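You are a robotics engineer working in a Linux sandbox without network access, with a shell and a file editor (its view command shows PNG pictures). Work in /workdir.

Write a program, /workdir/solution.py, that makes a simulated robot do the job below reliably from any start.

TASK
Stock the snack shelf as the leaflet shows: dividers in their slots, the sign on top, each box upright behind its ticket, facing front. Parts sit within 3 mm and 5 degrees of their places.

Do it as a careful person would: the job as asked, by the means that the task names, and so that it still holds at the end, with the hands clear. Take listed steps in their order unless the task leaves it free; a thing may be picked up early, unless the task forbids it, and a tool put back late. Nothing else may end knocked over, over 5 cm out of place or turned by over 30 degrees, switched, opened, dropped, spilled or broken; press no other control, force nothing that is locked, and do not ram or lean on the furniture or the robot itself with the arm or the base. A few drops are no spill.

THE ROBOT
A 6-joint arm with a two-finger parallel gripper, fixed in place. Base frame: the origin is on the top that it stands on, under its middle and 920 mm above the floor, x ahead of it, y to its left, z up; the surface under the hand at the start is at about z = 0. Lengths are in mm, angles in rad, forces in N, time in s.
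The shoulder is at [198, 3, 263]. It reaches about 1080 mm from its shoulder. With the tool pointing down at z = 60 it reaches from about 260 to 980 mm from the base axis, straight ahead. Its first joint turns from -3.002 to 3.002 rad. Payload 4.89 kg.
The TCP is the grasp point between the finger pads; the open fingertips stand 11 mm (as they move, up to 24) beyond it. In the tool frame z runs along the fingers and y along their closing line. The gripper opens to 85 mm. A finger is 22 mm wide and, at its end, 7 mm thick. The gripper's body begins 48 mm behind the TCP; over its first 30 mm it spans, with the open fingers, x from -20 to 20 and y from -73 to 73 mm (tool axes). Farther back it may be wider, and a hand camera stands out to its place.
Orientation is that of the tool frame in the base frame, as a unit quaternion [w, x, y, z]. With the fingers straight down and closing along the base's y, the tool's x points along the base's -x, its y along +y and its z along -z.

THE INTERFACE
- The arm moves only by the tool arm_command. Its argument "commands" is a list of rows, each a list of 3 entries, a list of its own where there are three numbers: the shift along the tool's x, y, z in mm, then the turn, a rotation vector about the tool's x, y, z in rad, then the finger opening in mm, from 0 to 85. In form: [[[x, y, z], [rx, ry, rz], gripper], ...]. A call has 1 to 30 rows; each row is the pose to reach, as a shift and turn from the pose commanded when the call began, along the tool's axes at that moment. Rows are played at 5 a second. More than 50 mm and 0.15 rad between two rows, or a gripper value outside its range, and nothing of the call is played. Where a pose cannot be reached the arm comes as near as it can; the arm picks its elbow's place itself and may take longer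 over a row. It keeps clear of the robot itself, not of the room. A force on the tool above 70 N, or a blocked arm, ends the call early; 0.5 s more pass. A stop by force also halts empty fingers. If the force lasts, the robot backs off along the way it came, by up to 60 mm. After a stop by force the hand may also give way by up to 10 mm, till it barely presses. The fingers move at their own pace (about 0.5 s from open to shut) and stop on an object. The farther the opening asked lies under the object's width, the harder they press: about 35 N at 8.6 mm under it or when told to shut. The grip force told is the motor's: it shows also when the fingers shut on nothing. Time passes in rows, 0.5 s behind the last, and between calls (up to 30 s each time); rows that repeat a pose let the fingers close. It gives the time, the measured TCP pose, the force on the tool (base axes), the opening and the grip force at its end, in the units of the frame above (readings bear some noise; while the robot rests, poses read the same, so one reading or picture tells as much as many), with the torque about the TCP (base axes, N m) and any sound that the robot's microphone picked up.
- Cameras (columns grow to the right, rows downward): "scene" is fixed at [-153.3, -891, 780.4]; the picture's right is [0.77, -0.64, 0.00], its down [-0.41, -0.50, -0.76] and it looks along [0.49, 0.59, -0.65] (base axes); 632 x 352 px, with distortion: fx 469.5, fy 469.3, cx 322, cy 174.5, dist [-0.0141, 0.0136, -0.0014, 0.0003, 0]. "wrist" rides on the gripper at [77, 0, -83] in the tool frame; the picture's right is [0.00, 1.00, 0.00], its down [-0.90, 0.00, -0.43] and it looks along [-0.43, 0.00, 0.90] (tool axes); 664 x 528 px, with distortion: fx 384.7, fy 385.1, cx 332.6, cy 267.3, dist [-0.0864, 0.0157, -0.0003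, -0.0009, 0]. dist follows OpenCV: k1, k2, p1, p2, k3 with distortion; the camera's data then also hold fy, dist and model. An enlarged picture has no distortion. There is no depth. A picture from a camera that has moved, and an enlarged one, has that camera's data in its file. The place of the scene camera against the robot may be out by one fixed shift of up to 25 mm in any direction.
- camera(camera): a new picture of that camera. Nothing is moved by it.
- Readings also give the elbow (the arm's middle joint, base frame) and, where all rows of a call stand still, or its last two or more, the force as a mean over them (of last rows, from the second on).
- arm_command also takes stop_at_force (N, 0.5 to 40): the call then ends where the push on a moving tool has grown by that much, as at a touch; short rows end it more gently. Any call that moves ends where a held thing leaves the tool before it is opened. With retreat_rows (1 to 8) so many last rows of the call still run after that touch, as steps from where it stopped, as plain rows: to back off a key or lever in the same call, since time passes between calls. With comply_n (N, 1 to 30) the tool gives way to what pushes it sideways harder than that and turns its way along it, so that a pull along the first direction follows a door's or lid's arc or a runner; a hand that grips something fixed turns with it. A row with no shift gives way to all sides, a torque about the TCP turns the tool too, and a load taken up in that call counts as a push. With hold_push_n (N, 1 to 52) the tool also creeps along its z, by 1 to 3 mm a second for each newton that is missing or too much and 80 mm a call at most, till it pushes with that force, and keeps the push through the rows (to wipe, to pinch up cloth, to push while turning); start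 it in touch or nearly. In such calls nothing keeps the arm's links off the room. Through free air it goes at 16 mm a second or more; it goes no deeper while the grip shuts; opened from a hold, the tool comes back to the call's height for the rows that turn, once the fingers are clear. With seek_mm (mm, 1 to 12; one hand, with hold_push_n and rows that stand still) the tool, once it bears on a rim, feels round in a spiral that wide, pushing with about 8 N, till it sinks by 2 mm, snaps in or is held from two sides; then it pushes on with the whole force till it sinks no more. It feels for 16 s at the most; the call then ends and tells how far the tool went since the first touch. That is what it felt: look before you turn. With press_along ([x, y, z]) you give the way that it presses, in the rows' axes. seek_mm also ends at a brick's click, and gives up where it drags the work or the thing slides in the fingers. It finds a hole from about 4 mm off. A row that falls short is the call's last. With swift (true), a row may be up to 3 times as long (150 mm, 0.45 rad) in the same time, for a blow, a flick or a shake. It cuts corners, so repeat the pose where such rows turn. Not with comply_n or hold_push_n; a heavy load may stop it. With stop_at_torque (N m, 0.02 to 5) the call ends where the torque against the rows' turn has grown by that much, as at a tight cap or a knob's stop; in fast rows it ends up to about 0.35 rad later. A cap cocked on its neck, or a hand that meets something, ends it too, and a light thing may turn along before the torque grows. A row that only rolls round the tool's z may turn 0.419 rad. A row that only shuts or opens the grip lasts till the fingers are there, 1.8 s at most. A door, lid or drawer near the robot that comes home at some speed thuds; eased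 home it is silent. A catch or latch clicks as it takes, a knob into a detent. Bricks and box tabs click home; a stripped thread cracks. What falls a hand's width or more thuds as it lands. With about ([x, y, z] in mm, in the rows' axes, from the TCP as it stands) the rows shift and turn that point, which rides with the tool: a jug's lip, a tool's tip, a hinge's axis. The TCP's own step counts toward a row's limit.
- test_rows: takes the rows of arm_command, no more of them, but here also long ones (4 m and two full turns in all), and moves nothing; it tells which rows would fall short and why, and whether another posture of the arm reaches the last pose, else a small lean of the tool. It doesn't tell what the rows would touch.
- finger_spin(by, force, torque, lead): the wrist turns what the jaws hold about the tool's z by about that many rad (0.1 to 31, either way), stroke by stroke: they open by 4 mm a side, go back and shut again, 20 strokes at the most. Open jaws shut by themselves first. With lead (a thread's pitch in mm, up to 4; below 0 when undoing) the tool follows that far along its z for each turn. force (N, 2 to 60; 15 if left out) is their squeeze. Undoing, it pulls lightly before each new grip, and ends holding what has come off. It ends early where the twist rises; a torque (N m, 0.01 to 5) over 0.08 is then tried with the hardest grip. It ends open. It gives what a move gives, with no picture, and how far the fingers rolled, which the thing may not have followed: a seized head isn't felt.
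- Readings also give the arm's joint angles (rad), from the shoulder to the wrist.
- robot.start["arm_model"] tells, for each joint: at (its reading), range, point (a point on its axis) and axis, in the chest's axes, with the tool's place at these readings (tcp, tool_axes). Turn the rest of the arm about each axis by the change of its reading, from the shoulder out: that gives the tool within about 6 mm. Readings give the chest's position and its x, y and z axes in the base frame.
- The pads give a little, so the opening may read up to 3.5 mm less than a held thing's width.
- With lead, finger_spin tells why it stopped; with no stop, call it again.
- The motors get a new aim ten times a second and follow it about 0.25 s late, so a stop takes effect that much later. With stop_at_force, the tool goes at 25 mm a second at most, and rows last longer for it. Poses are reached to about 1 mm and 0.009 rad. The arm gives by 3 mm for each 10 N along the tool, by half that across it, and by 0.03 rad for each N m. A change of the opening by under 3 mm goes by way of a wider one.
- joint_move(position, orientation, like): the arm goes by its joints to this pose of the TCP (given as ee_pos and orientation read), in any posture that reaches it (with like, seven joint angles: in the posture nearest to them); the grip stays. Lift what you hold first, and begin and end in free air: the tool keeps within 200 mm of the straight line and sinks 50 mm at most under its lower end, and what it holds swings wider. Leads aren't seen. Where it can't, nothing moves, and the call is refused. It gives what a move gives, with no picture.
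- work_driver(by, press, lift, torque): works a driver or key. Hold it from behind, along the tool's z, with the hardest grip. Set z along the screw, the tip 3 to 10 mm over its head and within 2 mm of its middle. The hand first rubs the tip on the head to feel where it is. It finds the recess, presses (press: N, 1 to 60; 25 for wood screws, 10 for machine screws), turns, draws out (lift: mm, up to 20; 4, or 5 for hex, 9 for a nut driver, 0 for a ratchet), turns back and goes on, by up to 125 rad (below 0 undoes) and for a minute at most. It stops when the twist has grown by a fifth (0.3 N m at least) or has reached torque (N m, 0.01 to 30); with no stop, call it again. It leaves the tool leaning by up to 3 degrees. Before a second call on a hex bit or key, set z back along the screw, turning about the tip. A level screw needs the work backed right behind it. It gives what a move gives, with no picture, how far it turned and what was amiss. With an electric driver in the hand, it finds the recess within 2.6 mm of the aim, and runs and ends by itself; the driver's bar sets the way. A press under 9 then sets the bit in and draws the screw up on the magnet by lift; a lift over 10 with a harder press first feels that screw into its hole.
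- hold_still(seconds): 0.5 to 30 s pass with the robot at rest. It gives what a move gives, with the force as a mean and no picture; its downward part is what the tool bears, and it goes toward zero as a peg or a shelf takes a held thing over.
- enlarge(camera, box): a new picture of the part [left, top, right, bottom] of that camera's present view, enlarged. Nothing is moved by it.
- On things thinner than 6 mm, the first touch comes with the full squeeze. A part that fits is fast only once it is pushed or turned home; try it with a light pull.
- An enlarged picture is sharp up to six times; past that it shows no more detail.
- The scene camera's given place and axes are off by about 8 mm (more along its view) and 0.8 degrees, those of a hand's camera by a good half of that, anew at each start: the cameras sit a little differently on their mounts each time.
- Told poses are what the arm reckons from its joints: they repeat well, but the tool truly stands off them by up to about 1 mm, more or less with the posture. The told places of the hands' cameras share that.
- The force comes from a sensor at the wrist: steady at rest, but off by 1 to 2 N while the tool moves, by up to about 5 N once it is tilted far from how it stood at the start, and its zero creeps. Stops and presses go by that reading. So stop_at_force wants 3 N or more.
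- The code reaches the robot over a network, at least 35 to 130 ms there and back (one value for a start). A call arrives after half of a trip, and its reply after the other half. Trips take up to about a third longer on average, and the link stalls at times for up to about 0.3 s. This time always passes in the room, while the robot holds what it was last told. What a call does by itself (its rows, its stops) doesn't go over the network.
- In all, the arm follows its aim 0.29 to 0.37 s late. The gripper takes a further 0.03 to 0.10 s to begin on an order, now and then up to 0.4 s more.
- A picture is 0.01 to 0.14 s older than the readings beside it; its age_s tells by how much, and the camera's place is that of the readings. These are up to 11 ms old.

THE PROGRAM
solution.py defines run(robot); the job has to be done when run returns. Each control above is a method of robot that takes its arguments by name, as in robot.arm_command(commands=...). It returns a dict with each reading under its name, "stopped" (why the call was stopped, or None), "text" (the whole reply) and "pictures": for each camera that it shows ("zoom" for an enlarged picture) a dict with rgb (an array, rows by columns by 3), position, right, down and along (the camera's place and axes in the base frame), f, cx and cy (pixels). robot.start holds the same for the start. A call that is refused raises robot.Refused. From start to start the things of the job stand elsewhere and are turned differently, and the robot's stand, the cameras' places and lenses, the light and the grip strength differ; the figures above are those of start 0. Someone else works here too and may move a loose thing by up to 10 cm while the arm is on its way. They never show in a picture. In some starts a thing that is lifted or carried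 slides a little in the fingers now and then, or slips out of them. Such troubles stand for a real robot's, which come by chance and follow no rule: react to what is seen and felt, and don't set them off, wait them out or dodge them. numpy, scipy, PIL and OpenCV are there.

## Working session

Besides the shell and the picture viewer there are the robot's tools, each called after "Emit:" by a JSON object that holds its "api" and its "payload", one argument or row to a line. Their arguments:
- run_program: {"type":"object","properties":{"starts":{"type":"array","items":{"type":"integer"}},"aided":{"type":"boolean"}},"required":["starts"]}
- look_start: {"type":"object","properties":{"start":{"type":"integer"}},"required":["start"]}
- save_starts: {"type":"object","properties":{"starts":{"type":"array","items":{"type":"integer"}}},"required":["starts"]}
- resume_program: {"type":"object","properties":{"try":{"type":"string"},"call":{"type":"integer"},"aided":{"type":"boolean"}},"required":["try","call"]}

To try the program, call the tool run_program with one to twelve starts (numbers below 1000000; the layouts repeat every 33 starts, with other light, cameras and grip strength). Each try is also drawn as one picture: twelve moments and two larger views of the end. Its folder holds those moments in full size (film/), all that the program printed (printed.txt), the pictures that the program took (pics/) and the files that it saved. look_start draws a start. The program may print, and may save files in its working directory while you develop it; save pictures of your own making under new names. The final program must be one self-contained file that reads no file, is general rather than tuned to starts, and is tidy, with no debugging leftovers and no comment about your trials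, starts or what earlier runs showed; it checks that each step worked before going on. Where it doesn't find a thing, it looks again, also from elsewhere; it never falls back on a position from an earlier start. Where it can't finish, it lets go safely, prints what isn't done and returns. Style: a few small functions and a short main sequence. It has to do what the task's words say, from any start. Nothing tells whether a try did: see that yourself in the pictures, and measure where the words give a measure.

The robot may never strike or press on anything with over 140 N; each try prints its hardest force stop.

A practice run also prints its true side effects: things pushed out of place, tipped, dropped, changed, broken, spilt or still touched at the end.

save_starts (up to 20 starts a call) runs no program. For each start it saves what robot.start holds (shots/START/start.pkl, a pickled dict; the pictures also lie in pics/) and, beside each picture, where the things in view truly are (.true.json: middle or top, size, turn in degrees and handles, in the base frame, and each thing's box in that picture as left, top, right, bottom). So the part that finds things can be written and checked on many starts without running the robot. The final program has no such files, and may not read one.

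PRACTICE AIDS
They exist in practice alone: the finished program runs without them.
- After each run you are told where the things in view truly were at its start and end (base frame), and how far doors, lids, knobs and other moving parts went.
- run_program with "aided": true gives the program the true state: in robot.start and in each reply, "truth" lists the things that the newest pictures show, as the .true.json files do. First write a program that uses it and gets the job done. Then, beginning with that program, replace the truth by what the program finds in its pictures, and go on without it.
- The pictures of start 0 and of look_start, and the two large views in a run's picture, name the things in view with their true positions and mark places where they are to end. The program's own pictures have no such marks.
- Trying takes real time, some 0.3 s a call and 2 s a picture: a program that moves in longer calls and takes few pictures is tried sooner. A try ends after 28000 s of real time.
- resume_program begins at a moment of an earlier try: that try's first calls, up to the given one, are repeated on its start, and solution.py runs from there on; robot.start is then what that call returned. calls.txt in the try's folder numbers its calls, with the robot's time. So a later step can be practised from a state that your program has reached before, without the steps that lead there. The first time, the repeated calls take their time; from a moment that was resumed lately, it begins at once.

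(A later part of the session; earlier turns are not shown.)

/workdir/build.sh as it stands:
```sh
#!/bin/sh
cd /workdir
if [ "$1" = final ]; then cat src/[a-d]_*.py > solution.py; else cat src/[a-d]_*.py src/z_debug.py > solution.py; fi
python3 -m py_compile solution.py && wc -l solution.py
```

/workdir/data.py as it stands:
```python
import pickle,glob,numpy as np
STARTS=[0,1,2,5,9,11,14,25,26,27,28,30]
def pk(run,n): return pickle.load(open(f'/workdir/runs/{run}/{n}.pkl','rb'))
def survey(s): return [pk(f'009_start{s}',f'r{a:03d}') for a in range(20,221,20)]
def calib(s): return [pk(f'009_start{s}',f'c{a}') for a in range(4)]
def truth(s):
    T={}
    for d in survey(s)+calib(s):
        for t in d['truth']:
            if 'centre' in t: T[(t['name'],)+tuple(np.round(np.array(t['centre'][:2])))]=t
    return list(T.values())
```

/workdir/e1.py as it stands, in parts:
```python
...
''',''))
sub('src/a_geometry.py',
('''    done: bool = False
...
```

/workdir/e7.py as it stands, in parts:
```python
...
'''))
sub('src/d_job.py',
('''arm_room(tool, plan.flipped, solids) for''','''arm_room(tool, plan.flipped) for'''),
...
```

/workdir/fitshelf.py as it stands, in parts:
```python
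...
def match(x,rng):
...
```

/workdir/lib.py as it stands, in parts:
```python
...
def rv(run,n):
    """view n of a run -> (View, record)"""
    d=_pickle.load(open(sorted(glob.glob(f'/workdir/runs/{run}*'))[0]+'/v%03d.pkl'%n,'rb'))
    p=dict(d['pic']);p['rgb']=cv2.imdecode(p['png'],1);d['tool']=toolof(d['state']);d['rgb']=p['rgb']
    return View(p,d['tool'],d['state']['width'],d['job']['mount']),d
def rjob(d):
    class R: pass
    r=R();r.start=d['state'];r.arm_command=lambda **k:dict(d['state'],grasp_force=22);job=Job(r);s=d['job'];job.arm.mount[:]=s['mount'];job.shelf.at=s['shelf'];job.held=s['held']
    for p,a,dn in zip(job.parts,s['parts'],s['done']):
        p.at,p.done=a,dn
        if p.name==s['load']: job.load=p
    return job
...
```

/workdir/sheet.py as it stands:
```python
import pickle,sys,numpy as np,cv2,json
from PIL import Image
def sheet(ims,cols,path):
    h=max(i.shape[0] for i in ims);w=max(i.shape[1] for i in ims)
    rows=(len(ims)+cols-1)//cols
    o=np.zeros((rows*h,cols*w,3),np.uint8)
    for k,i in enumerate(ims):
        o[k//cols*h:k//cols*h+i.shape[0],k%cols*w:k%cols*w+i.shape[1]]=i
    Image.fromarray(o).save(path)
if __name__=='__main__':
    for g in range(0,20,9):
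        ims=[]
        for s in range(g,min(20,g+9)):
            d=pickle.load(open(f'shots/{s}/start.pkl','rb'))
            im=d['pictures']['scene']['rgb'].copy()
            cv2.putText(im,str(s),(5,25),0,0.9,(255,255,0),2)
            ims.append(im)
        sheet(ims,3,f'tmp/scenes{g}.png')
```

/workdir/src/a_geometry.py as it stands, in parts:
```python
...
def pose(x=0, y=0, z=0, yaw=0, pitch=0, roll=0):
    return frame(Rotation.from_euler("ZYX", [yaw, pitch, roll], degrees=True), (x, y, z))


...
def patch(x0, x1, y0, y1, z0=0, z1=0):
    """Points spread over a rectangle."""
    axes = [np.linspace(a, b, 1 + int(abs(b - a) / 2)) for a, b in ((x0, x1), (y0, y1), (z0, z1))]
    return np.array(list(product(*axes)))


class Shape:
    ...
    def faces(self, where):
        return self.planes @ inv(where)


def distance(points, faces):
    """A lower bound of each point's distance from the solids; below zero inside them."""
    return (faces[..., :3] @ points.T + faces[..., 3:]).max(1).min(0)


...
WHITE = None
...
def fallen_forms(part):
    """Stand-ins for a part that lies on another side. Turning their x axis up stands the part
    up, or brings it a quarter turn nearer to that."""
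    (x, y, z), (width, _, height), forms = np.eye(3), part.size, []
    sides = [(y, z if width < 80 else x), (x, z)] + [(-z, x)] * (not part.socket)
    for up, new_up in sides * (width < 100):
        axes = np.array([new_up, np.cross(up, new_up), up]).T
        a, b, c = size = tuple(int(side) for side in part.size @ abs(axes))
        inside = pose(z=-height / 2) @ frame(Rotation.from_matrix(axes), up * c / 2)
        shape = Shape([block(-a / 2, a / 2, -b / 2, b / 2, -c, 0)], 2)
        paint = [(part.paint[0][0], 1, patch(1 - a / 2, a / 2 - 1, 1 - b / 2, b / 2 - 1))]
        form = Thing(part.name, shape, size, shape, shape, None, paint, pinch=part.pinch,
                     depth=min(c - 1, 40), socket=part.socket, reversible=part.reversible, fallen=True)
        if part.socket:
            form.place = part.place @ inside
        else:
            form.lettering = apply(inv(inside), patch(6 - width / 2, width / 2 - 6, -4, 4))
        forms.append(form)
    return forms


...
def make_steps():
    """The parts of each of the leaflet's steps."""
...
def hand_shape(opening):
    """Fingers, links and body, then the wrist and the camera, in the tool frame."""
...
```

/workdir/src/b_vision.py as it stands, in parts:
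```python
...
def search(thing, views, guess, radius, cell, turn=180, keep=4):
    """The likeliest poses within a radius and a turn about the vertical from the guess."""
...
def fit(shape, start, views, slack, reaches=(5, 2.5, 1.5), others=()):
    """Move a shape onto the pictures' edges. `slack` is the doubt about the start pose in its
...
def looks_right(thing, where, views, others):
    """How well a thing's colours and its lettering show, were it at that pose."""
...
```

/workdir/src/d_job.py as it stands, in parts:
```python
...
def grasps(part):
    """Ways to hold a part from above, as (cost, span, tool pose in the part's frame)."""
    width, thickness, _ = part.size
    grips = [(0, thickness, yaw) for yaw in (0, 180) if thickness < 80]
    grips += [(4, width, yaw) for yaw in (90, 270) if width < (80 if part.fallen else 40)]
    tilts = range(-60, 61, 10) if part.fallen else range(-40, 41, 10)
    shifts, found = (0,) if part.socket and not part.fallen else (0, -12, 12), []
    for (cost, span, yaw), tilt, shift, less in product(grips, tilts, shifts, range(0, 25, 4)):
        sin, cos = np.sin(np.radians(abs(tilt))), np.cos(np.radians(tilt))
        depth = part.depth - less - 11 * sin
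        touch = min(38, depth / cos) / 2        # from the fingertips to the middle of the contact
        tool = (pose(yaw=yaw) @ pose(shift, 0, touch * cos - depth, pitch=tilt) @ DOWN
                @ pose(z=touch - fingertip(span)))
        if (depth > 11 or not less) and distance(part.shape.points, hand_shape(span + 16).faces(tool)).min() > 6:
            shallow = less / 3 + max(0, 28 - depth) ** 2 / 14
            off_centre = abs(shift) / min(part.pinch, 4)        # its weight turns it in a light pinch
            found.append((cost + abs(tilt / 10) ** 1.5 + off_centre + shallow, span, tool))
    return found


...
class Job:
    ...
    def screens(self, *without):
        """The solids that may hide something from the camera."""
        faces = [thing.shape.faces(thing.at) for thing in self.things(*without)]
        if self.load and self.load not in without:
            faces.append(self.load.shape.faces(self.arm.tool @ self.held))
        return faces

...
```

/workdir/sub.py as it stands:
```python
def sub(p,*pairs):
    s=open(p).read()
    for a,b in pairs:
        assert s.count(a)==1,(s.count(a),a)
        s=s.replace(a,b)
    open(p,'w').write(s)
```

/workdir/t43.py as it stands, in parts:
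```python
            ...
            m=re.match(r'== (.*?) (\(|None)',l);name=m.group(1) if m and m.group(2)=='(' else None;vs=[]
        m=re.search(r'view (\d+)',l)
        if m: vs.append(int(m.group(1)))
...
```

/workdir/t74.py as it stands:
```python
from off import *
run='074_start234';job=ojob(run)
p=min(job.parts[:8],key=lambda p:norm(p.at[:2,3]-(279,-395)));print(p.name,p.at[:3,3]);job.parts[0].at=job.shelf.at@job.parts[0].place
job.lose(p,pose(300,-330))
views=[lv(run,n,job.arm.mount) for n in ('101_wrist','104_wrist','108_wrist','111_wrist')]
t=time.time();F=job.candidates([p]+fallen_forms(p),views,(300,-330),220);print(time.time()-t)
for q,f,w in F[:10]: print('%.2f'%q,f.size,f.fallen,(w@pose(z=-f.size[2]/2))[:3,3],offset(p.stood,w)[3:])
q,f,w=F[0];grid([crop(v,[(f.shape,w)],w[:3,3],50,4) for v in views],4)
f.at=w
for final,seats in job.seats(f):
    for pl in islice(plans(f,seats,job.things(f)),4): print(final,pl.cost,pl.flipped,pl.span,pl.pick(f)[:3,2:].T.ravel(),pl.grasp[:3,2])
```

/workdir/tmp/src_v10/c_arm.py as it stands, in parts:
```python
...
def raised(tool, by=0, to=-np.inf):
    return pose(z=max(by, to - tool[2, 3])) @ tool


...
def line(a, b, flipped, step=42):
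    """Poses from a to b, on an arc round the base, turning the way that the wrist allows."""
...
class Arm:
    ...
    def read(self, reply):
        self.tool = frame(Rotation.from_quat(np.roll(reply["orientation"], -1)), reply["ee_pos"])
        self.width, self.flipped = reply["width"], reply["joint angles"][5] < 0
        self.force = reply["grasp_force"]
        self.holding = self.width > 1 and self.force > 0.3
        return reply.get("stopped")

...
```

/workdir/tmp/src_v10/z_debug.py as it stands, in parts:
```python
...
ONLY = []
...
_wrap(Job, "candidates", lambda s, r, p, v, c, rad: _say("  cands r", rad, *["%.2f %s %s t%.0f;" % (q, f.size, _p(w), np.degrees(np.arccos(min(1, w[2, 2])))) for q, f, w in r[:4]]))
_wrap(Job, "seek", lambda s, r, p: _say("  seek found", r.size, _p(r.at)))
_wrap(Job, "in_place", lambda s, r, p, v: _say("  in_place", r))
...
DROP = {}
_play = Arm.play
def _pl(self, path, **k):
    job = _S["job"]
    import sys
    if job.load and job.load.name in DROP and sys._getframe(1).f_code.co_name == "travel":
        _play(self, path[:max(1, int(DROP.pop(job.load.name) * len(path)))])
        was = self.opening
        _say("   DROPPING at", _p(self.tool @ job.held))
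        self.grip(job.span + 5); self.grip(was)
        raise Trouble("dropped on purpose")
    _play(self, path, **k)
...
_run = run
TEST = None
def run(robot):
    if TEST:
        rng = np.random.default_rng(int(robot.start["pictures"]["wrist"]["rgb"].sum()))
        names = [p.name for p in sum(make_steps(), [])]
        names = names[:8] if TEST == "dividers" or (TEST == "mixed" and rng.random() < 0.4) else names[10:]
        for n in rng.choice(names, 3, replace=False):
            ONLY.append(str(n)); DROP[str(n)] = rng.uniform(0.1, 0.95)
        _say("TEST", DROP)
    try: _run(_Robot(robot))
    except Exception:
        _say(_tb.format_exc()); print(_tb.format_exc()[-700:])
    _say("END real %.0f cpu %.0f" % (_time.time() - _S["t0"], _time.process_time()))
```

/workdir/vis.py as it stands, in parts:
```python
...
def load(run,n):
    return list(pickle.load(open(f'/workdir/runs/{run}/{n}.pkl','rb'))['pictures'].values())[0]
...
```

View /workdir/tmp/a.png

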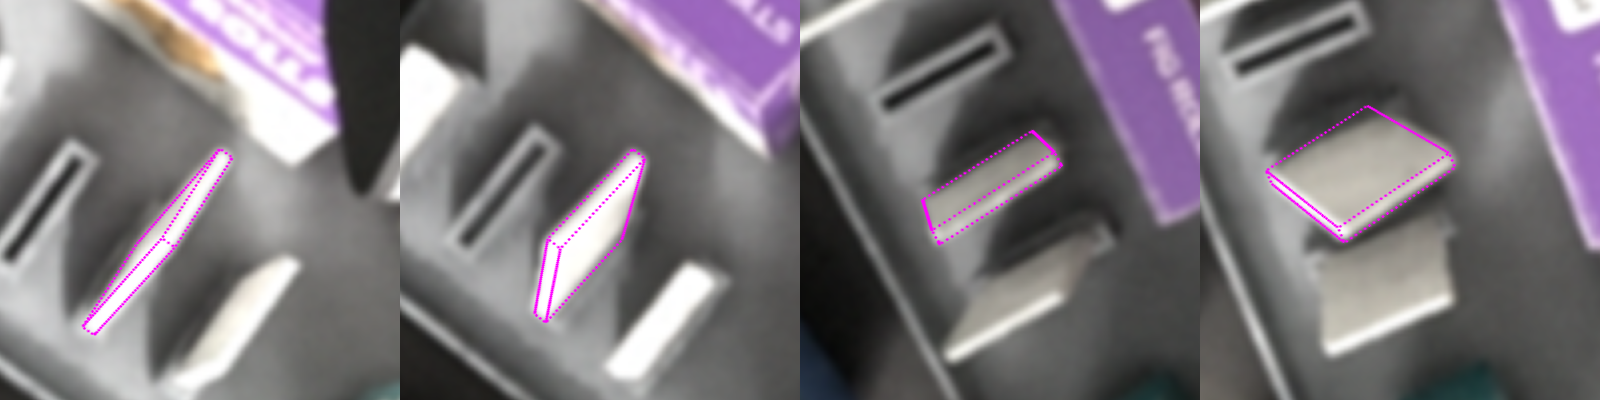

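```bash
cd /workdir; cat > t75.py <<'E'
from lib import *
import re,os
part=make_steps()[0][0];flat=fallen_forms(part)[0]
ring=np.vstack([patch(-24,24,21,23),patch(-24,24,-23,-21),patch(30,32,-15,15),patch(-32,-30,-15,15)])
def test(run,ns,w,tag):
    views=[rv(run,n)[0] for n in ns];job=rjob(rv(run,ns[0])[1]);o=job.screens()
    w,s=fit(flat.outline,w,views,(3,3,3,4,4,4),others=o)
    c=looks_right(flat,w,views,o)[0];r=looks_right(replace(flat,paint=[(WHITE,1,ring)]),w,views,o)[0]
    print(tag,run,w[:3,3].round(),'sup %.2f col %.2f ring %.2f rating %.2f -> %.2f'%(s,c,r,s*c**.5,s*max(c-.5*r,0)**.5),flush=True)
for f in sorted(glob.glob('runs/05[0-9]*/log.txt')+glob.glob('runs/06[0-5]*/log.txt')):
    L=open(f).read().split('\n');run=f.split('/')[1];V=[];k=0
    for i,l in enumerate(L):
        m=re.search(r'view (\d+)',l)
        if m: V.append(int(m.group(1)))
        m=re.match(r'  cands r 40 ([\d.]+) \(52, 34, 4\) \((\S+) (\S+) (\S+) \| (\S+)\)',l)
        if m and float(m.group(1))>.44 and k<2:
            k+=1
            try: test(run,V[-7::2],pose(*map(float,m.groups()[1:])),'FOUND' if 'seek found' in L[i+1] else 'no   ')
            except Exception as e: print(run,e)
E
python3 t75.py
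```

```text
FOUND 063_start132 [ 289. -530.   15.] sup 0.74 col 0.76 ring 0.16 rating 0.65 -> 0.61
FOUND 063_start132 [ 289. -530.   14.] sup 0.74 col 0.78 ring 0.16 rating 0.66 -> 0.62
no    065_start162 [ 298. -680.   31.] sup 0.54 col 0.71 ring 0.21 rating 0.45 -> 0.42
no    065_start162 [ 555. -531.   77.] sup 0.50 col 0.96 ring 0.64 rating 0.49 -> 0.40
```

```bash
cd /workdir; python3 - <<'E'
from sub import sub
sub('src/a_geometry.py',
('''            form.place = part.place @ inside
''','''            form.place = part.place @ inside
            beside = [patch(-a / 2, a / 2, y, y + 2) for y in (-b / 2 - 6, b / 2 + 4)]
            paint.append((WHITE, -0.5, np.vstack(beside)))
'''))
sub('src/d_job.py',
('''        if (depth > 11 or not less) and distance(part.shape.points, hand_shape(span + 16).faces(tool)).min() > 6:
''','''        room = distance(part.shape.points, hand_shape(span + 16).faces(tool)).min()
        if (depth > 11 or not less) and room > 6:
'''))
sub('src/z_debug.py',
('''TEST == "dividers" or (''','''TEST in ("dividers", "early") or ('''),
('''        for n in rng.choice(names, 3, replace=False):
            ONLY.append(str(n)); DROP[str(n)] = rng.uniform(0.1, 0.95)
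''','''        for n in rng.choice(names, 4 if TEST == "early" else 3, replace=False):
            ONLY.append(str(n)); DROP[str(n)] = -rng.uniform(10, 50) if TEST == "early" else rng.uniform(0.1, 0.95)
'''),
('''        _play(self, path[:max(1, int(DROP.pop(job.load.name) * len(path)))])
''','''        k = DROP.pop(job.load.name)
        _play(self, path[:max(1, int(k * len(path)))] if k > 0 else line(self.tool, raised(self.tool @ pose(-k / 12, 0, 0, 0, -k / 5), -k), self.flipped))
'''))
E
python3 t74.py | head -4; python3 t73.py | head -3; sed -i 's/^TEST = None/TEST = "early"/' src/z_debug.py; ./build.sh; sed -i 's/^TEST = "early"/TEST = None/' src/z_debug.py
```

```text
back divider 2 [ 279.57 -396.09   55.86]
3.4904022216796875
0.64 (34, 4, 52) True [ 284.37 -397.15   34.  ] [-0.04 23.02  1.33]
0.63 (34, 4, 52) True [ 284.51 -397.14   34.48] [-0.11 23.14  1.45]
1422 solution.py
Traceback (most recent call last):
  File "/workdir/t73.py", line 5, in <module>
    t=time.time();F=job.candidates([p]+fallen_forms(p),views,c or (309,-196),r);print(time.time()-t)
                    ~~~~~~~~~~~~~~^^^^^^^^^^^^^^^^^^^^^^^^^^^^^^^^^^^^^^^^^^^^^
  File "<string>", line 1011, in candidates
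  File "<string>", line 245, in perches
ValueError: matmul: Input operand 0 does not have enough dimensions (has 0, gufunc core with signature (n?,k),(k,m?)->(n?,m?) requires 1)
```

Emit:
{"api": "run_program", "payload": {
  "starts": [234,166,171,146],
  "aided": true
}}

```text
start 234: the program ran to its end; ended at 2761 s after 2169 calls; force stops 0; side effects: none; picture: runs/075_start234/film.png
truly, at the start (base frame, mm): stepped snack shelf middle [344.0, -57.0, 56.0], turned -90.0 degrees; gummy box middle [261.0, 359.0, 34.0], turned -125.0 degrees; shelf divider middle [247.0, 292.0, 30.0], turned -92.0 degrees; mint box middle [308.0, 250.0, 39.0], turned -88.0 degrees; shelf divider middle [246.0, 262.0, 30.0], turned -92.0 degrees; shelf divider middle [277.0, -425.0, 30.0], turned -94.0 degrees; fig roll box middle [352.0, -379.0, 41.0], turned -97.0 degrees; shelf divider middle [279.0, -395.0, 30.0], turned -94.0 degrees; almond box middle [345.0, -492.0, 38.0], turned -93.0 degrees; pretzel box middle [393.0, 350.0, 54.0], turned -93.0 degrees; shelf divider middle [245.0, 232.0, 30.0], turned -92.0 degrees; wafer box middle [321.0, 353.0, 52.0], turned -95.0 degrees; shelf divider middle [244.0, 202.0, 30.0], turned -92.0 degrees; cocoa box middle [417.0, -497.0, 56.0], turned -92.0 degrees; shelf divider middle [281.0, -365.0, 30.0], turned -94.0 degrees; oat box middle [272.0, -499.0, 50.0], turned -92.0 degrees
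truly, at the end (base frame, mm): stepped snack shelf middle [344.0, -57.0, 56.0], turned -90.0 degrees; gummy box middle [261.0, 359.0, 34.0], turned -125.0 degrees; shelf divider middle [247.0, 292.0, 30.0], turned -92.0 degrees; mint box middle [308.0, 250.0, 39.0], turned -88.0 degrees; shelf divider middle [246.0, 262.0, 30.0], turned -92.0 degrees; toffee box middle [390.0, 236.0, 37.0], turned -90.0 degrees; shelf divider middle [280.0, 48.0, 33.0], turned -180.0 degrees; fig roll box middle [352.0, -380.0, 41.0], turned -97.0 degrees; shelf divider middle [363.0, 47.0, 90.0], turned 91.0 degrees; almond box middle [345.0, -494.0, 38.0], turned -92.0 degrees; pretzel box middle [393.0, 350.0, 54.0], turned -93.0 degrees; shelf divider middle [470.0, 49.0, 2.0], turned 129.0 degrees; wafer box middle [321.0, 353.0, 52.0], turned -95.0 degrees; shelf divider middle [244.0, 202.0, 30.0], turned -92.0 degrees; cocoa box middle [417.0, -498.0, 56.0], turned -91.0 degrees; shelf divider middle [281.0, -367.0, 30.0], turned -94.0 degrees
back divider 1: dropped on purpose
back divider 1: it does not stand up
back divider 3: dropped on purpose
back divider 3: it does not stand up
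back divider 4: dropped on purpose
back divider 4: it does not go in
back divider 1: stopped in row 13: the held thing left the tool; the commanded pose is now the measured one
back divider 3: it does not stand up
back divider 3: it does not stand up
back divider 4: it does not stand up
back divider 4: it does not stand up
front divider 3: dropped on purpose
front divider 3: it was not found
front divider 3: it does not stand up
front divider 3: stopped in row 8: the held thing left the tool; the commanded pose is now the measured one
Not done: back divider 2, back divider 3, back divider 4, front divider 1, front divider 2, front divider 3, front divider 4, sign, pretzels, wafers, cocoa, oats, cheese bites, gummies, mints, toffee, fig rolls, almonds

start 166: the program ran to its end; ended at 3220 s after 2539 calls; force stops 0; side effects: none; picture: runs/075_start166/film.png
truly, at the start (base frame, mm): stepped snack shelf middle [277.0, 185.0, 56.0], turned -49.0 degrees; gummy box middle [-52.0, 458.0, 34.0], turned -40.0 degrees; shelf divider middle [3.0, 409.0, 30.0], turned -42.0 degrees; mint box middle [89.0, 428.0, 39.0], turned -41.0 degrees; shelf divider middle [25.0, 389.0, 30.0], turned -42.0 degrees; toffee box middle [129.0, 480.0, 37.0], turned -123.0 degrees; shelf divider middle [502.0, -96.0, 30.0], turned -43.0 degrees; fig roll box middle [514.0, -8.0, 41.0], turned -46.0 degrees; shelf divider middle [480.0, -75.0, 30.0], turned -43.0 degrees; almond box middle [598.0, -85.0, 38.0], turned -42.0 degrees; pretzel box middle [69.0, 557.0, 54.0], turned 150.0 degrees; shelf divider middle [47.0, 368.0, 30.0], turned -42.0 degrees; wafer box middle [-2.0, 493.0, 52.0], turned -71.0 degrees; shelf divider middle [70.0, 348.0,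 30.0], turned -42.0 degrees; cocoa box middle [646.0, -32.0, 56.0], turned -41.0 degrees; shelf divider middle [458.0, -55.0, 30.0], turned -43.0 degrees
truly, at the end (base frame, mm): stepped snack shelf middle [277.0, 185.0, 56.0], turned -49.0 degrees; gummy box middle [-53.0, 458.0, 34.0], turned -40.0 degrees; shelf divider middle [2.0, 409.0, 30.0], turned -42.0 degrees; mint box middle [88.0, 428.0, 39.0], turned -41.0 degrees; shelf divider middle [370.0, 445.0, 6.0], turned 75.0 degrees; toffee box middle [128.0, 480.0, 37.0], turned -123.0 degrees; shelf divider middle [503.0, -96.0, 30.0], turned -43.0 degrees; fig roll box middle [514.0, -8.0, 41.0], turned -46.0 degrees; shelf divider middle [480.0, -75.0, 30.0], turned -43.0 degrees; almond box middle [598.0, -85.0, 38.0], turned -41.0 degrees; pretzel box middle [69.0, 558.0, 54.0], turned 150.0 degrees; shelf divider middle [368.0, 444.0, 2.0], turned -102.0 degrees; wafer box middle [-3.0, 493.0, 52.0], turned -71.0 degrees; shelf divider middle [350.0, 407.0, 8.0], turned -156.0 degrees; cocoa box middle [646.0, -32.0, 56.0], turned -40.0 degrees; shelf divider middle [370.0, 403.0, 2.0], turned 63.0 degrees
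back divider 2: dropped on purpose
back divider 2: it does not go in
back divider 2: it does not stand up
back divider 2: it does not stand up
front divider 1: dropped on purpose
front divider 1: it does not stand up
front divider 2: dropped on purpose
front divider 2: it does not stand up
front divider 3: dropped on purpose
front divider 3: it does not stand up
front divider 1: it does not stand up
front divider 1: it does not stand up
front divider 2: it does not stand up
front divider 2: it does not stand up
front divider 3: it does not stand up
front divider 3: it does not stand up
Not done: back divider 1, back divider 2, back divider 3, back divider 4, front divider 1, front divider 2, front divider 3, front divider 4, sign, pretzels, wafers, cocoa, oats, cheese bites, gummies, mints, toffee, fig rolls, almonds

start 171: the program ran to its end; ended at 2145 s after 1739 calls; force stops 0; side effects: none; picture: runs/075_start171/film.png
truly, at the start (base frame, mm): stepped snack shelf middle [360.0, 30.0, 56.0], turned -98.0 degrees; gummy box middle [257.0, 468.0, 34.0], turned -65.0 degrees; shelf divider middle [264.0, 401.0, 30.0], turned -95.0 degrees; mint box middle [332.0, 345.0, 39.0], turned -94.0 degrees; shelf divider middle [262.0, 372.0, 30.0], turned -95.0 degrees; toffee box middle [404.0, 339.0, 37.0], turned -93.0 degrees; shelf divider middle [285.0, -340.0, 30.0], turned -88.0 degrees; fig roll box middle [355.0, -287.0, 41.0], turned -91.0 degrees; shelf divider middle [284.0, -310.0, 30.0], turned -88.0 degrees; almond box middle [360.0, -401.0, 38.0], turned -87.0 degrees; pretzel box middle [413.0, 452.0, 54.0], turned -96.0 degrees; shelf divider middle [259.0, 342.0, 30.0], turned -95.0 degrees; wafer box middle [341.0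, 458.0, 52.0], turned -98.0 degrees; shelf divider middle [257.0, 312.0, 30.0], turned -95.0 degrees; cocoa box middle [431.0, -398.0, 56.0], turned -86.0 degrees; shelf divider middle [283.0, -280.0, 30.0], turned -88.0 degrees
truly, at the end (base frame, mm): stepped snack shelf middle [360.0, 30.0, 56.0], turned -98.0 degrees; gummy box middle [257.0, 469.0, 34.0], turned -65.0 degrees; shelf divider middle [304.0, 15.0, 34.0], turned -98.0 degrees; mint box middle [332.0, 345.0, 39.0], turned -94.0 degrees; shelf divider middle [288.0, 370.0, 33.0], turned -95.0 degrees; toffee box middle [404.0, 339.0, 37.0], turned -93.0 degrees; shelf divider middle [556.0, 126.0, 2.0], turned 47.0 degrees; fig roll box middle [355.0, -286.0, 41.0], turned -91.0 degrees; shelf divider middle [381.0, 65.0, 103.0], turned 75.0 degrees; almond box middle [359.0, -400.0, 38.0], turned -87.0 degrees; pretzel box middle [413.0, 452.0, 54.0], turned -96.0 degrees; shelf divider middle [610.0, 157.0, 2.0], turned 25.0 degrees; wafer box middle [342.0, 459.0, 52.0], turned -98.0 degrees; shelf divider middle [257.0, 312.0, 30.0], turned -95.0 degrees; cocoa box middle [431.0, -397.0, 56.0], turned -86.0 degrees; shelf divider middle [283.0, -279.0, 30.0], turned -88.0 degrees
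back divider 1: dropped on purpose
back divider 1: it does not stand up
back divider 2: dropped on purpose
back divider 2: it is not in its place
back divider 1: it does not stand up
back divider 1: it does not stand up
back divider 2: it does not stand up
back divider 2: it does not stand up
front divider 2: dropped on purpose
front divider 2: it left the fingers
front divider 3: dropped on purpose
front divider 3: it was not found
front divider 2: the grasp missed
front divider 2: the grasp missed
front divider 3: it was not found
Not done: back divider 1, back divider 2, back divider 3, back divider 4, front divider 1, front divider 2, front divider 4, sign, pretzels, wafers, cocoa, oats, cheese bites, gummies, mints, toffee, fig rolls, almonds

start 146: the program ran to its end; ended at 2220 s after 1613 calls; force stops 0; side effects: none; picture: runs/075_start146/film.png
truly, at the start (base frame, mm): stepped snack shelf middle [345.0, 28.0, 56.0], turned -85.0 degrees; gummy box middle [268.0, 432.0, 34.0], turned 164.0 degrees; shelf divider middle [270.0, 380.0, 30.0], turned -94.0 degrees; mint box middle [339.0, 325.0, 39.0], turned -93.0 degrees; shelf divider middle [268.0, 351.0, 30.0], turned -94.0 degrees; toffee box middle [410.0, 320.0, 37.0], turned -92.0 degrees; shelf divider middle [279.0, -338.0, 30.0], turned -93.0 degrees; fig roll box middle [335.0, -306.0, 41.0], turned 86.0 degrees; shelf divider middle [280.0, -308.0, 30.0], turned -93.0 degrees; almond box middle [348.0, -405.0, 38.0], turned -92.0 degrees; pretzel box middle [418.0, 434.0, 54.0], turned -95.0 degrees; shelf divider middle [266.0, 321.0, 30.0], turned -94.0 degrees; wafer box middle [346.0, 439.0, 52.0], turned -97.0 degrees; shelf divider middle [264.0,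 291.0, 30.0], turned -94.0 degrees; cocoa box middle [419.0, -408.0, 56.0], turned -91.0 degrees; shelf divider middle [282.0, -278.0, 30.0], turned -93.0 degrees
truly, at the end (base frame, mm): stepped snack shelf middle [345.0, 28.0, 56.0], turned -85.0 degrees; gummy box middle [268.0, 431.0, 34.0], turned 164.0 degrees; shelf divider middle [270.0, 380.0, 30.0], turned -94.0 degrees; mint box middle [339.0, 325.0, 39.0], turned -93.0 degrees; shelf divider middle [538.0, 65.0, 2.0], turned 81.0 degrees; toffee box middle [411.0, 320.0, 37.0], turned -92.0 degrees; shelf divider middle [542.0, 85.0, 6.0], turned -88.0 degrees; fig roll box middle [334.0, -306.0, 41.0], turned 87.0 degrees; shelf divider middle [280.0, -308.0, 30.0], turned -93.0 degrees; almond box middle [347.0, -405.0, 38.0], turned -92.0 degrees; pretzel box middle [418.0, 434.0, 54.0], turned -95.0 degrees; shelf divider middle [266.0, 320.0, 30.0], turned -94.0 degrees; wafer box middle [346.0, 438.0, 52.0], turned -97.0 degrees; shelf divider middle [541.0, 85.0, 10.0], turned -88.0 degrees; cocoa box middle [419.0, -408.0, 56.0], turned -91.0 degrees; shelf divider middle [281.0, -278.0, 30.0], turned -93.0 degrees
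back divider 2: dropped on purpose
back divider 2: it was not found
back divider 3: dropped on purpose
back divider 3: it was not found
back divider 2: it does not go in
back divider 2: it does not stand up
back divider 3: it was not found
back divider 3: it does not go in
front divider 2: dropped on purpose
front divider 2: the arm fell short
front divider 3: dropped on purpose
front divider 3: stopped in row 20: the force on the tool changed by as much as was asked; the commanded pose now lies on the row's line, as far along as the tool got
front divider 2: it does not stand up
front divider 2: it does not stand up
front divider 3: stopped in row 20: the force on the tool changed by as much as was asked; the commanded pose now lies on the row's line, as far along as the tool got
front divider 3: stopped in row 20: the force on the tool changed by as much as was asked; the commanded pose now lies on the row's line, as far along as the tool got
Not done: back divider 1, back divider 2, back divider 3, back divider 4, front divider 1, front divider 2, front divider 3, front divider 4, sign, pretzels, wafers, cocoa, oats, cheese bites, gummies, mints, toffee, fig rolls, almonds
```

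```bash
cd /workdir; ./build.sh final; for r in 234 166 171 146; do echo "--- $r"; grep -E "^== |seek found|plan flip|TROUBLE|lower miss|DROPPING|in_place" runs/075_start$r/log.txt | sed -e 's/  */ /g' -e 's/ real.*//' -e 's/tip \[[^]]*\]//' | cut -c1-125 | head -34; done
```

```text
1288 solution.py
--- 234
== back divider 1 (279.3 -396.4 55.8 | -4.6)
 plan flip False cost 4.5 span 4 lean 0 tilt 0  final True at (279.3 -396.4 55.8 | -4.6)
 DROPPING at (280.3 -396.0 97.2 | -3.2)
!! TROUBLE back divider 1 dropped on purpose
== back divider 1 None
 seek found (52, 4, 34) (250.9 -395.3 49.2 | -3.8)
 plan flip False cost 2.9 span 4 lean 0 tilt 0  final False at (250.9 -395.3 49.2 | -3.8)
 lower miss [-0.3 -0.1 -0.2 -0.2 0.1 0.2] True
 seek found (52, 4, 34) (543.3 23.2 34.8 | -89.5)
 plan flip False cost 0.0 span 4 lean 0 tilt 0  final False at (543.3 23.2 34.8 | -89.5)
 lower miss [-0.1 -0.3 0.9 -0.2 -0.3 0.2] True
 seek found (52, 4, 34) (542.9 24.2 34.0 | -89.7)
 plan flip False cost 0.0 span 4 lean 0 tilt 0  final False at (542.9 24.2 34.0 | -89.7)
 lower miss [-0.7 0.2 0.1 0. 0. -0.4] True
 seek found (52, 4, 34) (542.7 23.3 34.6 | 89.1)
 plan flip False cost 0.0 span 4 lean 0 tilt 0  final False at (542.7 23.3 34.6 | 89.1)
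 lower miss [-0.2 -0.2 0.7 -0.2 0. 0. ] True
!! TROUBLE back divider 1 it does not stand up
== back divider 3 (277.9 -426.0 55.9 | -5.3)
 plan flip False cost 16.6 span 4 lean 0 tilt 10  final True at (277.9 -426.0 55.9 | -5.3)
 DROPPING at (274.3 -425.9 102.8 | -3.4)
!! TROUBLE back divider 3 dropped on purpose
== back divider 3 None
 seek found (52, 4, 34) (324.9 -429.7 44.0 | -1.6)
 plan flip False cost 37.6 span 4 lean 0 tilt 10  final False at (324.9 -429.7 44.0 | -1.6)
 lower miss [ 1. -0.2 34.9 0. 0.2 -0. ] True
 seek found (52, 4, 34) (542.8 24.0 68.7 | 45.3)
 plan flip False cost 0.0 span 4 lean 0 tilt 0  final False at (542.8 24.0 68.7 | 45.3)
 lower miss [-0.1 -0.1 34.6 0. -0.3 0. ] True
 seek found (52, 4, 34) (543.1 24.1 68.5 | 45.6)
 plan flip False cost 0.0 span 4 lean 0 tilt 0  final False at (543.1 24.1 68.5 | 45.6)
 lower miss [-0.5 0.8 34.6 -0.1 0. -0.1] True
 seek found (52, 4, 34) (544.7 24.3 67.8 | 45.3)
 plan flip False cost 0.0 span 4 lean 0 tilt 0  final False at (544.7 24.3 67.8 | 45.3)
--- 166
== back divider 2 (458.3 -54.4 55.8 | -133.8)
 plan flip False cost 4.4 span 4 lean 0 tilt 0  final True at (458.3 -54.4 55.8 | -133.8)
 DROPPING at (456.7 -56.6 116.7 | 47.1)
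!! TROUBLE back divider 2 dropped on purpose
== back divider 2 None
 seek found (34, 4, 52) (475.3 -34.9 53.1 | -131.9)
 plan flip False cost 11.7 span 4 lean 0 tilt 30  final True at (475.3 -34.9 53.1 | -131.9)
 lower miss [ 1.7 7.9 11.8 0.7 0.9 -8.4] False
 lower miss [-0.7 7.2 11. -0.3 1.7 -6.5] False
 lower miss [-7.1 7.9 10.9 -0.6 1. -7.6] False
 lower miss [ 0.4 0.2 11. 0.1 0. -8. ] False
!! TROUBLE back divider 2 it does not go in
 lower miss [-0.1 -0.2 -7.8 -0.2 0.1 -0.2] True
== back divider 2 None
 seek found (52, 4, 34) (339.3 402.4 33.6 | 30.4)
 plan flip False cost 0.1 span 4 lean 0 tilt 0  final False at (339.3 402.4 33.6 | 30.4)
 lower miss [ 0.5 -0.1 -0.5 -0.1 0. -0.3] True
 seek found (52, 4, 34) (350.3 408.3 34.3 | 45.0)
 plan flip False cost 0.0 span 4 lean 0 tilt 0  final False at (350.3 408.3 34.3 | 45.0)
 lower miss [-0.8 0. -0.1 0.1 -0.1 0. ] True
 seek found (52, 4, 34) (350.4 408.4 33.8 | 45.4)
 plan flip False cost 0.0 span 4 lean 0 tilt 0  final False at (350.4 408.4 33.8 | 45.4)
 lower miss [-0.5 -0. 13.5 -0.2 0.1 -0.1] True
 seek found (52, 4, 34) (349.2 407.9 33.8 | 45.1)
 plan flip False cost 0.0 span 4 lean 0 tilt 0  final False at (349.2 407.9 33.8 | 45.1)
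 lower miss [ 0.4 -0.4 -0. -0.1 -0.1 -0.2] True
!! TROUBLE back divider 2 it does not stand up
== back divider 2 None
 seek found (52, 4, 34) (350.1 408.0 34.1 | 45.0)
 plan flip False cost 0.0 span 4 lean 0 tilt 0  final False at (350.1 408.0 34.1 | 45.0)
 lower miss [-0. -0.1 13.4 -0. -0. -0.3] True
 seek found (52, 4, 34) (349.4 407.7 34.3 | 44.9)
 plan flip False cost 0.0 span 4 lean 0 tilt 0  final False at (349.4 407.7 34.3 | 44.9)
 lower miss [ 1.4 -0. -0. -0.3 -0.1 0. ] True
--- 171
== back divider 1 (285.6 -339.0 55.8 | -178.2)
 plan flip False cost 17.4 span 4 lean 0 tilt 10  final True at (285.6 -339.0 55.8 | -178.2)
 DROPPING at (290.5 -340.2 128.2 | -176.9)
!! TROUBLE back divider 1 dropped on purpose
== back divider 1 None
 seek found (52, 4, 34) (250.0 -339.7 48.7 | 2.8)
 plan flip False cost 1.3 span 4 lean 0 tilt 10  final False at (250.0 -339.7 48.7 | 2.8)
 lower miss [-0.6 -0.4 0.3 -0.2 -0.3 -0.4] True
 seek found (52, 4, 34) (574.7 124.5 34.5 | -89.2)
 plan flip False cost 0.0 span 4 lean 0 tilt 0  final False at (574.7 124.5 34.5 | -89.2)
 lower miss [ 0.1 0.1 0.9 0. 0. -0.2] True
 seek found (52, 4, 34) (574.5 124.7 33.9 | -89.1)
 plan flip False cost 0.0 span 4 lean 0 tilt 0  final False at (574.5 124.7 33.9 | -89.1)
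 lower miss [-0.2 -1. 0.6 -0.2 0.1 -0.3] True
 seek found (52, 4, 34) (575.8 125.1 34.2 | -89.4)
 plan flip False cost 0.0 span 4 lean 0 tilt 0  final False at (575.8 125.1 34.2 | -89.4)
 lower miss [ 0.3 -0.1 0.8 -0.5 0. 0. ] True
!! TROUBLE back divider 1 it does not stand up
== back divider 2 (284.4 -309.1 55.8 | -178.0)
 plan flip False cost 4.5 span 4 lean 0 tilt 0  final True at (284.4 -309.1 55.8 | -178.0)
 DROPPING at (282.3 -309.0 118.3 | 2.3)
!! TROUBLE back divider 2 dropped on purpose
== back divider 2 None
 seek found (34, 4, 52) (306.1 -306.2 54.3 | -177.1)
 plan flip False cost 11.3 span 4 lean 0 tilt 30  final True at (306.1 -306.2 54.3 | -177.1)
 lower miss [ 1.5 -1.3 8.3 0.6 -0. -7.2] False
 lower miss [ 3.1 4.1 7.7 -0.2 1.3 -8.4] False
 lower miss [ 0.8 0.4 7.2 -0.4 0.6 -6.9] False
 lower miss [ 4.9 4.6 6.8 0.9 0.9 -6.2] True
 in_place False
 in_place False
!! TROUBLE back divider 2 it is not in its place
== back divider 1 None
 seek found (52, 4, 34) (574.8 124.9 35.1 | -89.0)
--- 146
== back divider 2 (269.0 350.1 55.7 | -3.9)
 plan flip False cost 4.5 span 4 lean 0 tilt 0  final True at (269.0 350.1 55.7 | -3.9)
 DROPPING at (266.7 349.8 127.7 | -3.3)
!! TROUBLE back divider 2 dropped on purpose
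== back divider 2 None
!! TROUBLE back divider 2 it was not found
== back divider 3 (278.4 -339.0 55.7 | 176.2)
 plan flip False cost 17.1 span 4 lean 0 tilt 0  final True at (278.4 -339.0 55.7 | 176.2)
 DROPPING at (275.2 -337.9 118.2 | -2.6)
!! TROUBLE back divider 3 dropped on purpose
== back divider 3 None
!! TROUBLE back divider 3 it was not found
== back divider 2 None
 seek found (34, 4, 52) (291.5 347.9 55.7 | -3.4)
 plan flip False cost 11.4 span 4 lean 0 tilt 30  final True at (291.5 347.9 55.7 | -3.4)
 lower miss [ 3. 3.6 10.2 -0.4 0.5 -5.5] False
 lower miss [ 4.8 2.5 9.1 0.1 0.9 -8.4] False
 lower miss [ 5. 4.3 8.7 0.5 1.3 -8. ] False
 lower miss [ 7. 5. 8.4 0.8 0.3 -8.2] False
!! TROUBLE back divider 2 it does not go in
 lower miss [ 0.2 -0.5 -8.1 0.1 0.3 0.2] True
== back divider 2 None
 seek found (52, 4, 34) (527.8 84.7 35.0 | -0.5)
 plan flip False cost 0.0 span 4 lean 0 tilt 0  final False at (527.8 84.7 35.0 | -0.5)
 lower miss [-0.1 -0. 1.1 0. 0. -0.1] True
 seek found (52, 4, 34) (541.3 83.9 35.0 | -0.2)
 plan flip False cost 0.0 span 4 lean 0 tilt 0  final False at (541.3 83.9 35.0 | -0.2)
 lower miss [ 0.5 -0.1 1.2 0.2 0. -0.1] True
 seek found (52, 4, 34) (541.0 83.9 35.8 | -0.3)
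 plan flip False cost 0.0 span 4 lean 0 tilt 0  final False at (541.0 83.9 35.8 | -0.3)
 lower miss [-0.2 0.5 1.9 0. 0.2 0.1] True
 seek found (52, 4, 34) (540.7 83.3 35.0 | 0.0)
 plan flip False cost 0.0 span 4 lean 0 tilt 0  final False at (540.7 83.3 35.0 | 0.0)
 lower miss [ 0.3 0.1 0.9 0.2 0.1 -0.1] True
```

```bash
cd /workdir; ls; wc -l solution.py; diff tmp/final_a.py solution.py
```

```text
__pycache__
build.sh
data.py
dev.py
e1.py
e2.py
e3.py
e4.py
e5.py
e6.py
e7.py
fitshelf.py
g2.py
g3.py
g4.py
g5.py
g6.py
g7.py
geo.py
grips.py
kin.py
lg.sh
lg2.sh
lib.py
log.txt
mk.py
mk2.py
mkp2.py
mkp3.py
mkprobe.py
moved.py
off.py
pics
probe.py
pv.py
rep.py
runs
sheet.py
shots
sim.py
solution.py
src
start0
sub.py
t1.py
t10.py
t11.py
t12.py
t13.py
t14.py
t15.py
t16.py
t17.py
t18.py
t19.py
t2.py
t20.py
t21.py
t22.py
t23.py
t24.py
t25.py
t26.py
t27.py
t28.py
t3.py
t30.py
t31.py
t32.py
t33.py
t34.py
t35.py
t36.py
t37.py
t38.py
t39.py
t4.py
t40.py
t41.py
t42.py
t43.py
t44.py
t45.py
t46.py
t47.py
t48.py
t49.py
t5.py
t50.py
t51.py
t52.py
t53.py
t54.py
t55.py
t56.py
t57.py
t58.py
t59.py
t6.py
t60.py
t61.py
t62.py
t63.py
t64.py
t7.py
t70.py
t71.py
t72.py
t73.py
t74.py
t75.py
t8.py
t9.py
tmp
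vis.py
1288 solution.py
152a153
>     stood: np.ndarray = None                      # the same, kept when it is lost from sight
229a231,232
>             beside = [patch(-a / 2, a / 2, y, y + 2) for y in (-b / 2 - 6, b / 2 + 4)]
>             paint.append((WHITE, -0.5, np.vstack(beside)))
235a239,247
> def perches(part):
>     """Stand-ins for a divider that has stuck askew where it stood, each with a rough pose."""
>     width, _, height = part.size
>     form = replace(part, outline=part.shape, top=part.shape, paint=part.paint[:1], fallen=True)
>     for angle, x, z in product((-60, -45, -30, -15, 15, 30, 45, 60), (-7, 0, 7), (0, 7)):
>         middle = (height * np.cos(np.radians(angle)) + width * np.sin(np.radians(abs(angle)))) / 2
>         yield form, part.stood @ pose(x, 0, z + middle - height, pitch=angle) @ pose(z=height / 2)
> 
> 
473c485,486
<     for start in search(part, views, guess, radius, cell, 90 if plain else 180, keep) + [guess]:
---
>     starts = search(part, views, guess, radius, cell, 90 if plain else 180, keep) if radius else []
>     for start in starts + [guess]:
792c805,806
<         if (depth > 11 or not less) and distance(part.shape.points, hand_shape(span + 16).faces(tool)).min() > 6:
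---
>         room = distance(part.shape.points, hand_shape(span + 16).faces(tool)).min()
>         if (depth > 11 or not less) and room > 6:
894a909
>         part.stood = part.stood if part.at is None else part.at
994a1010,1011
>         if forms[0].reversible and forms[1:]:
>             guesses += [(form, guess, 0) for form, guess in perches(forms[0])]
```

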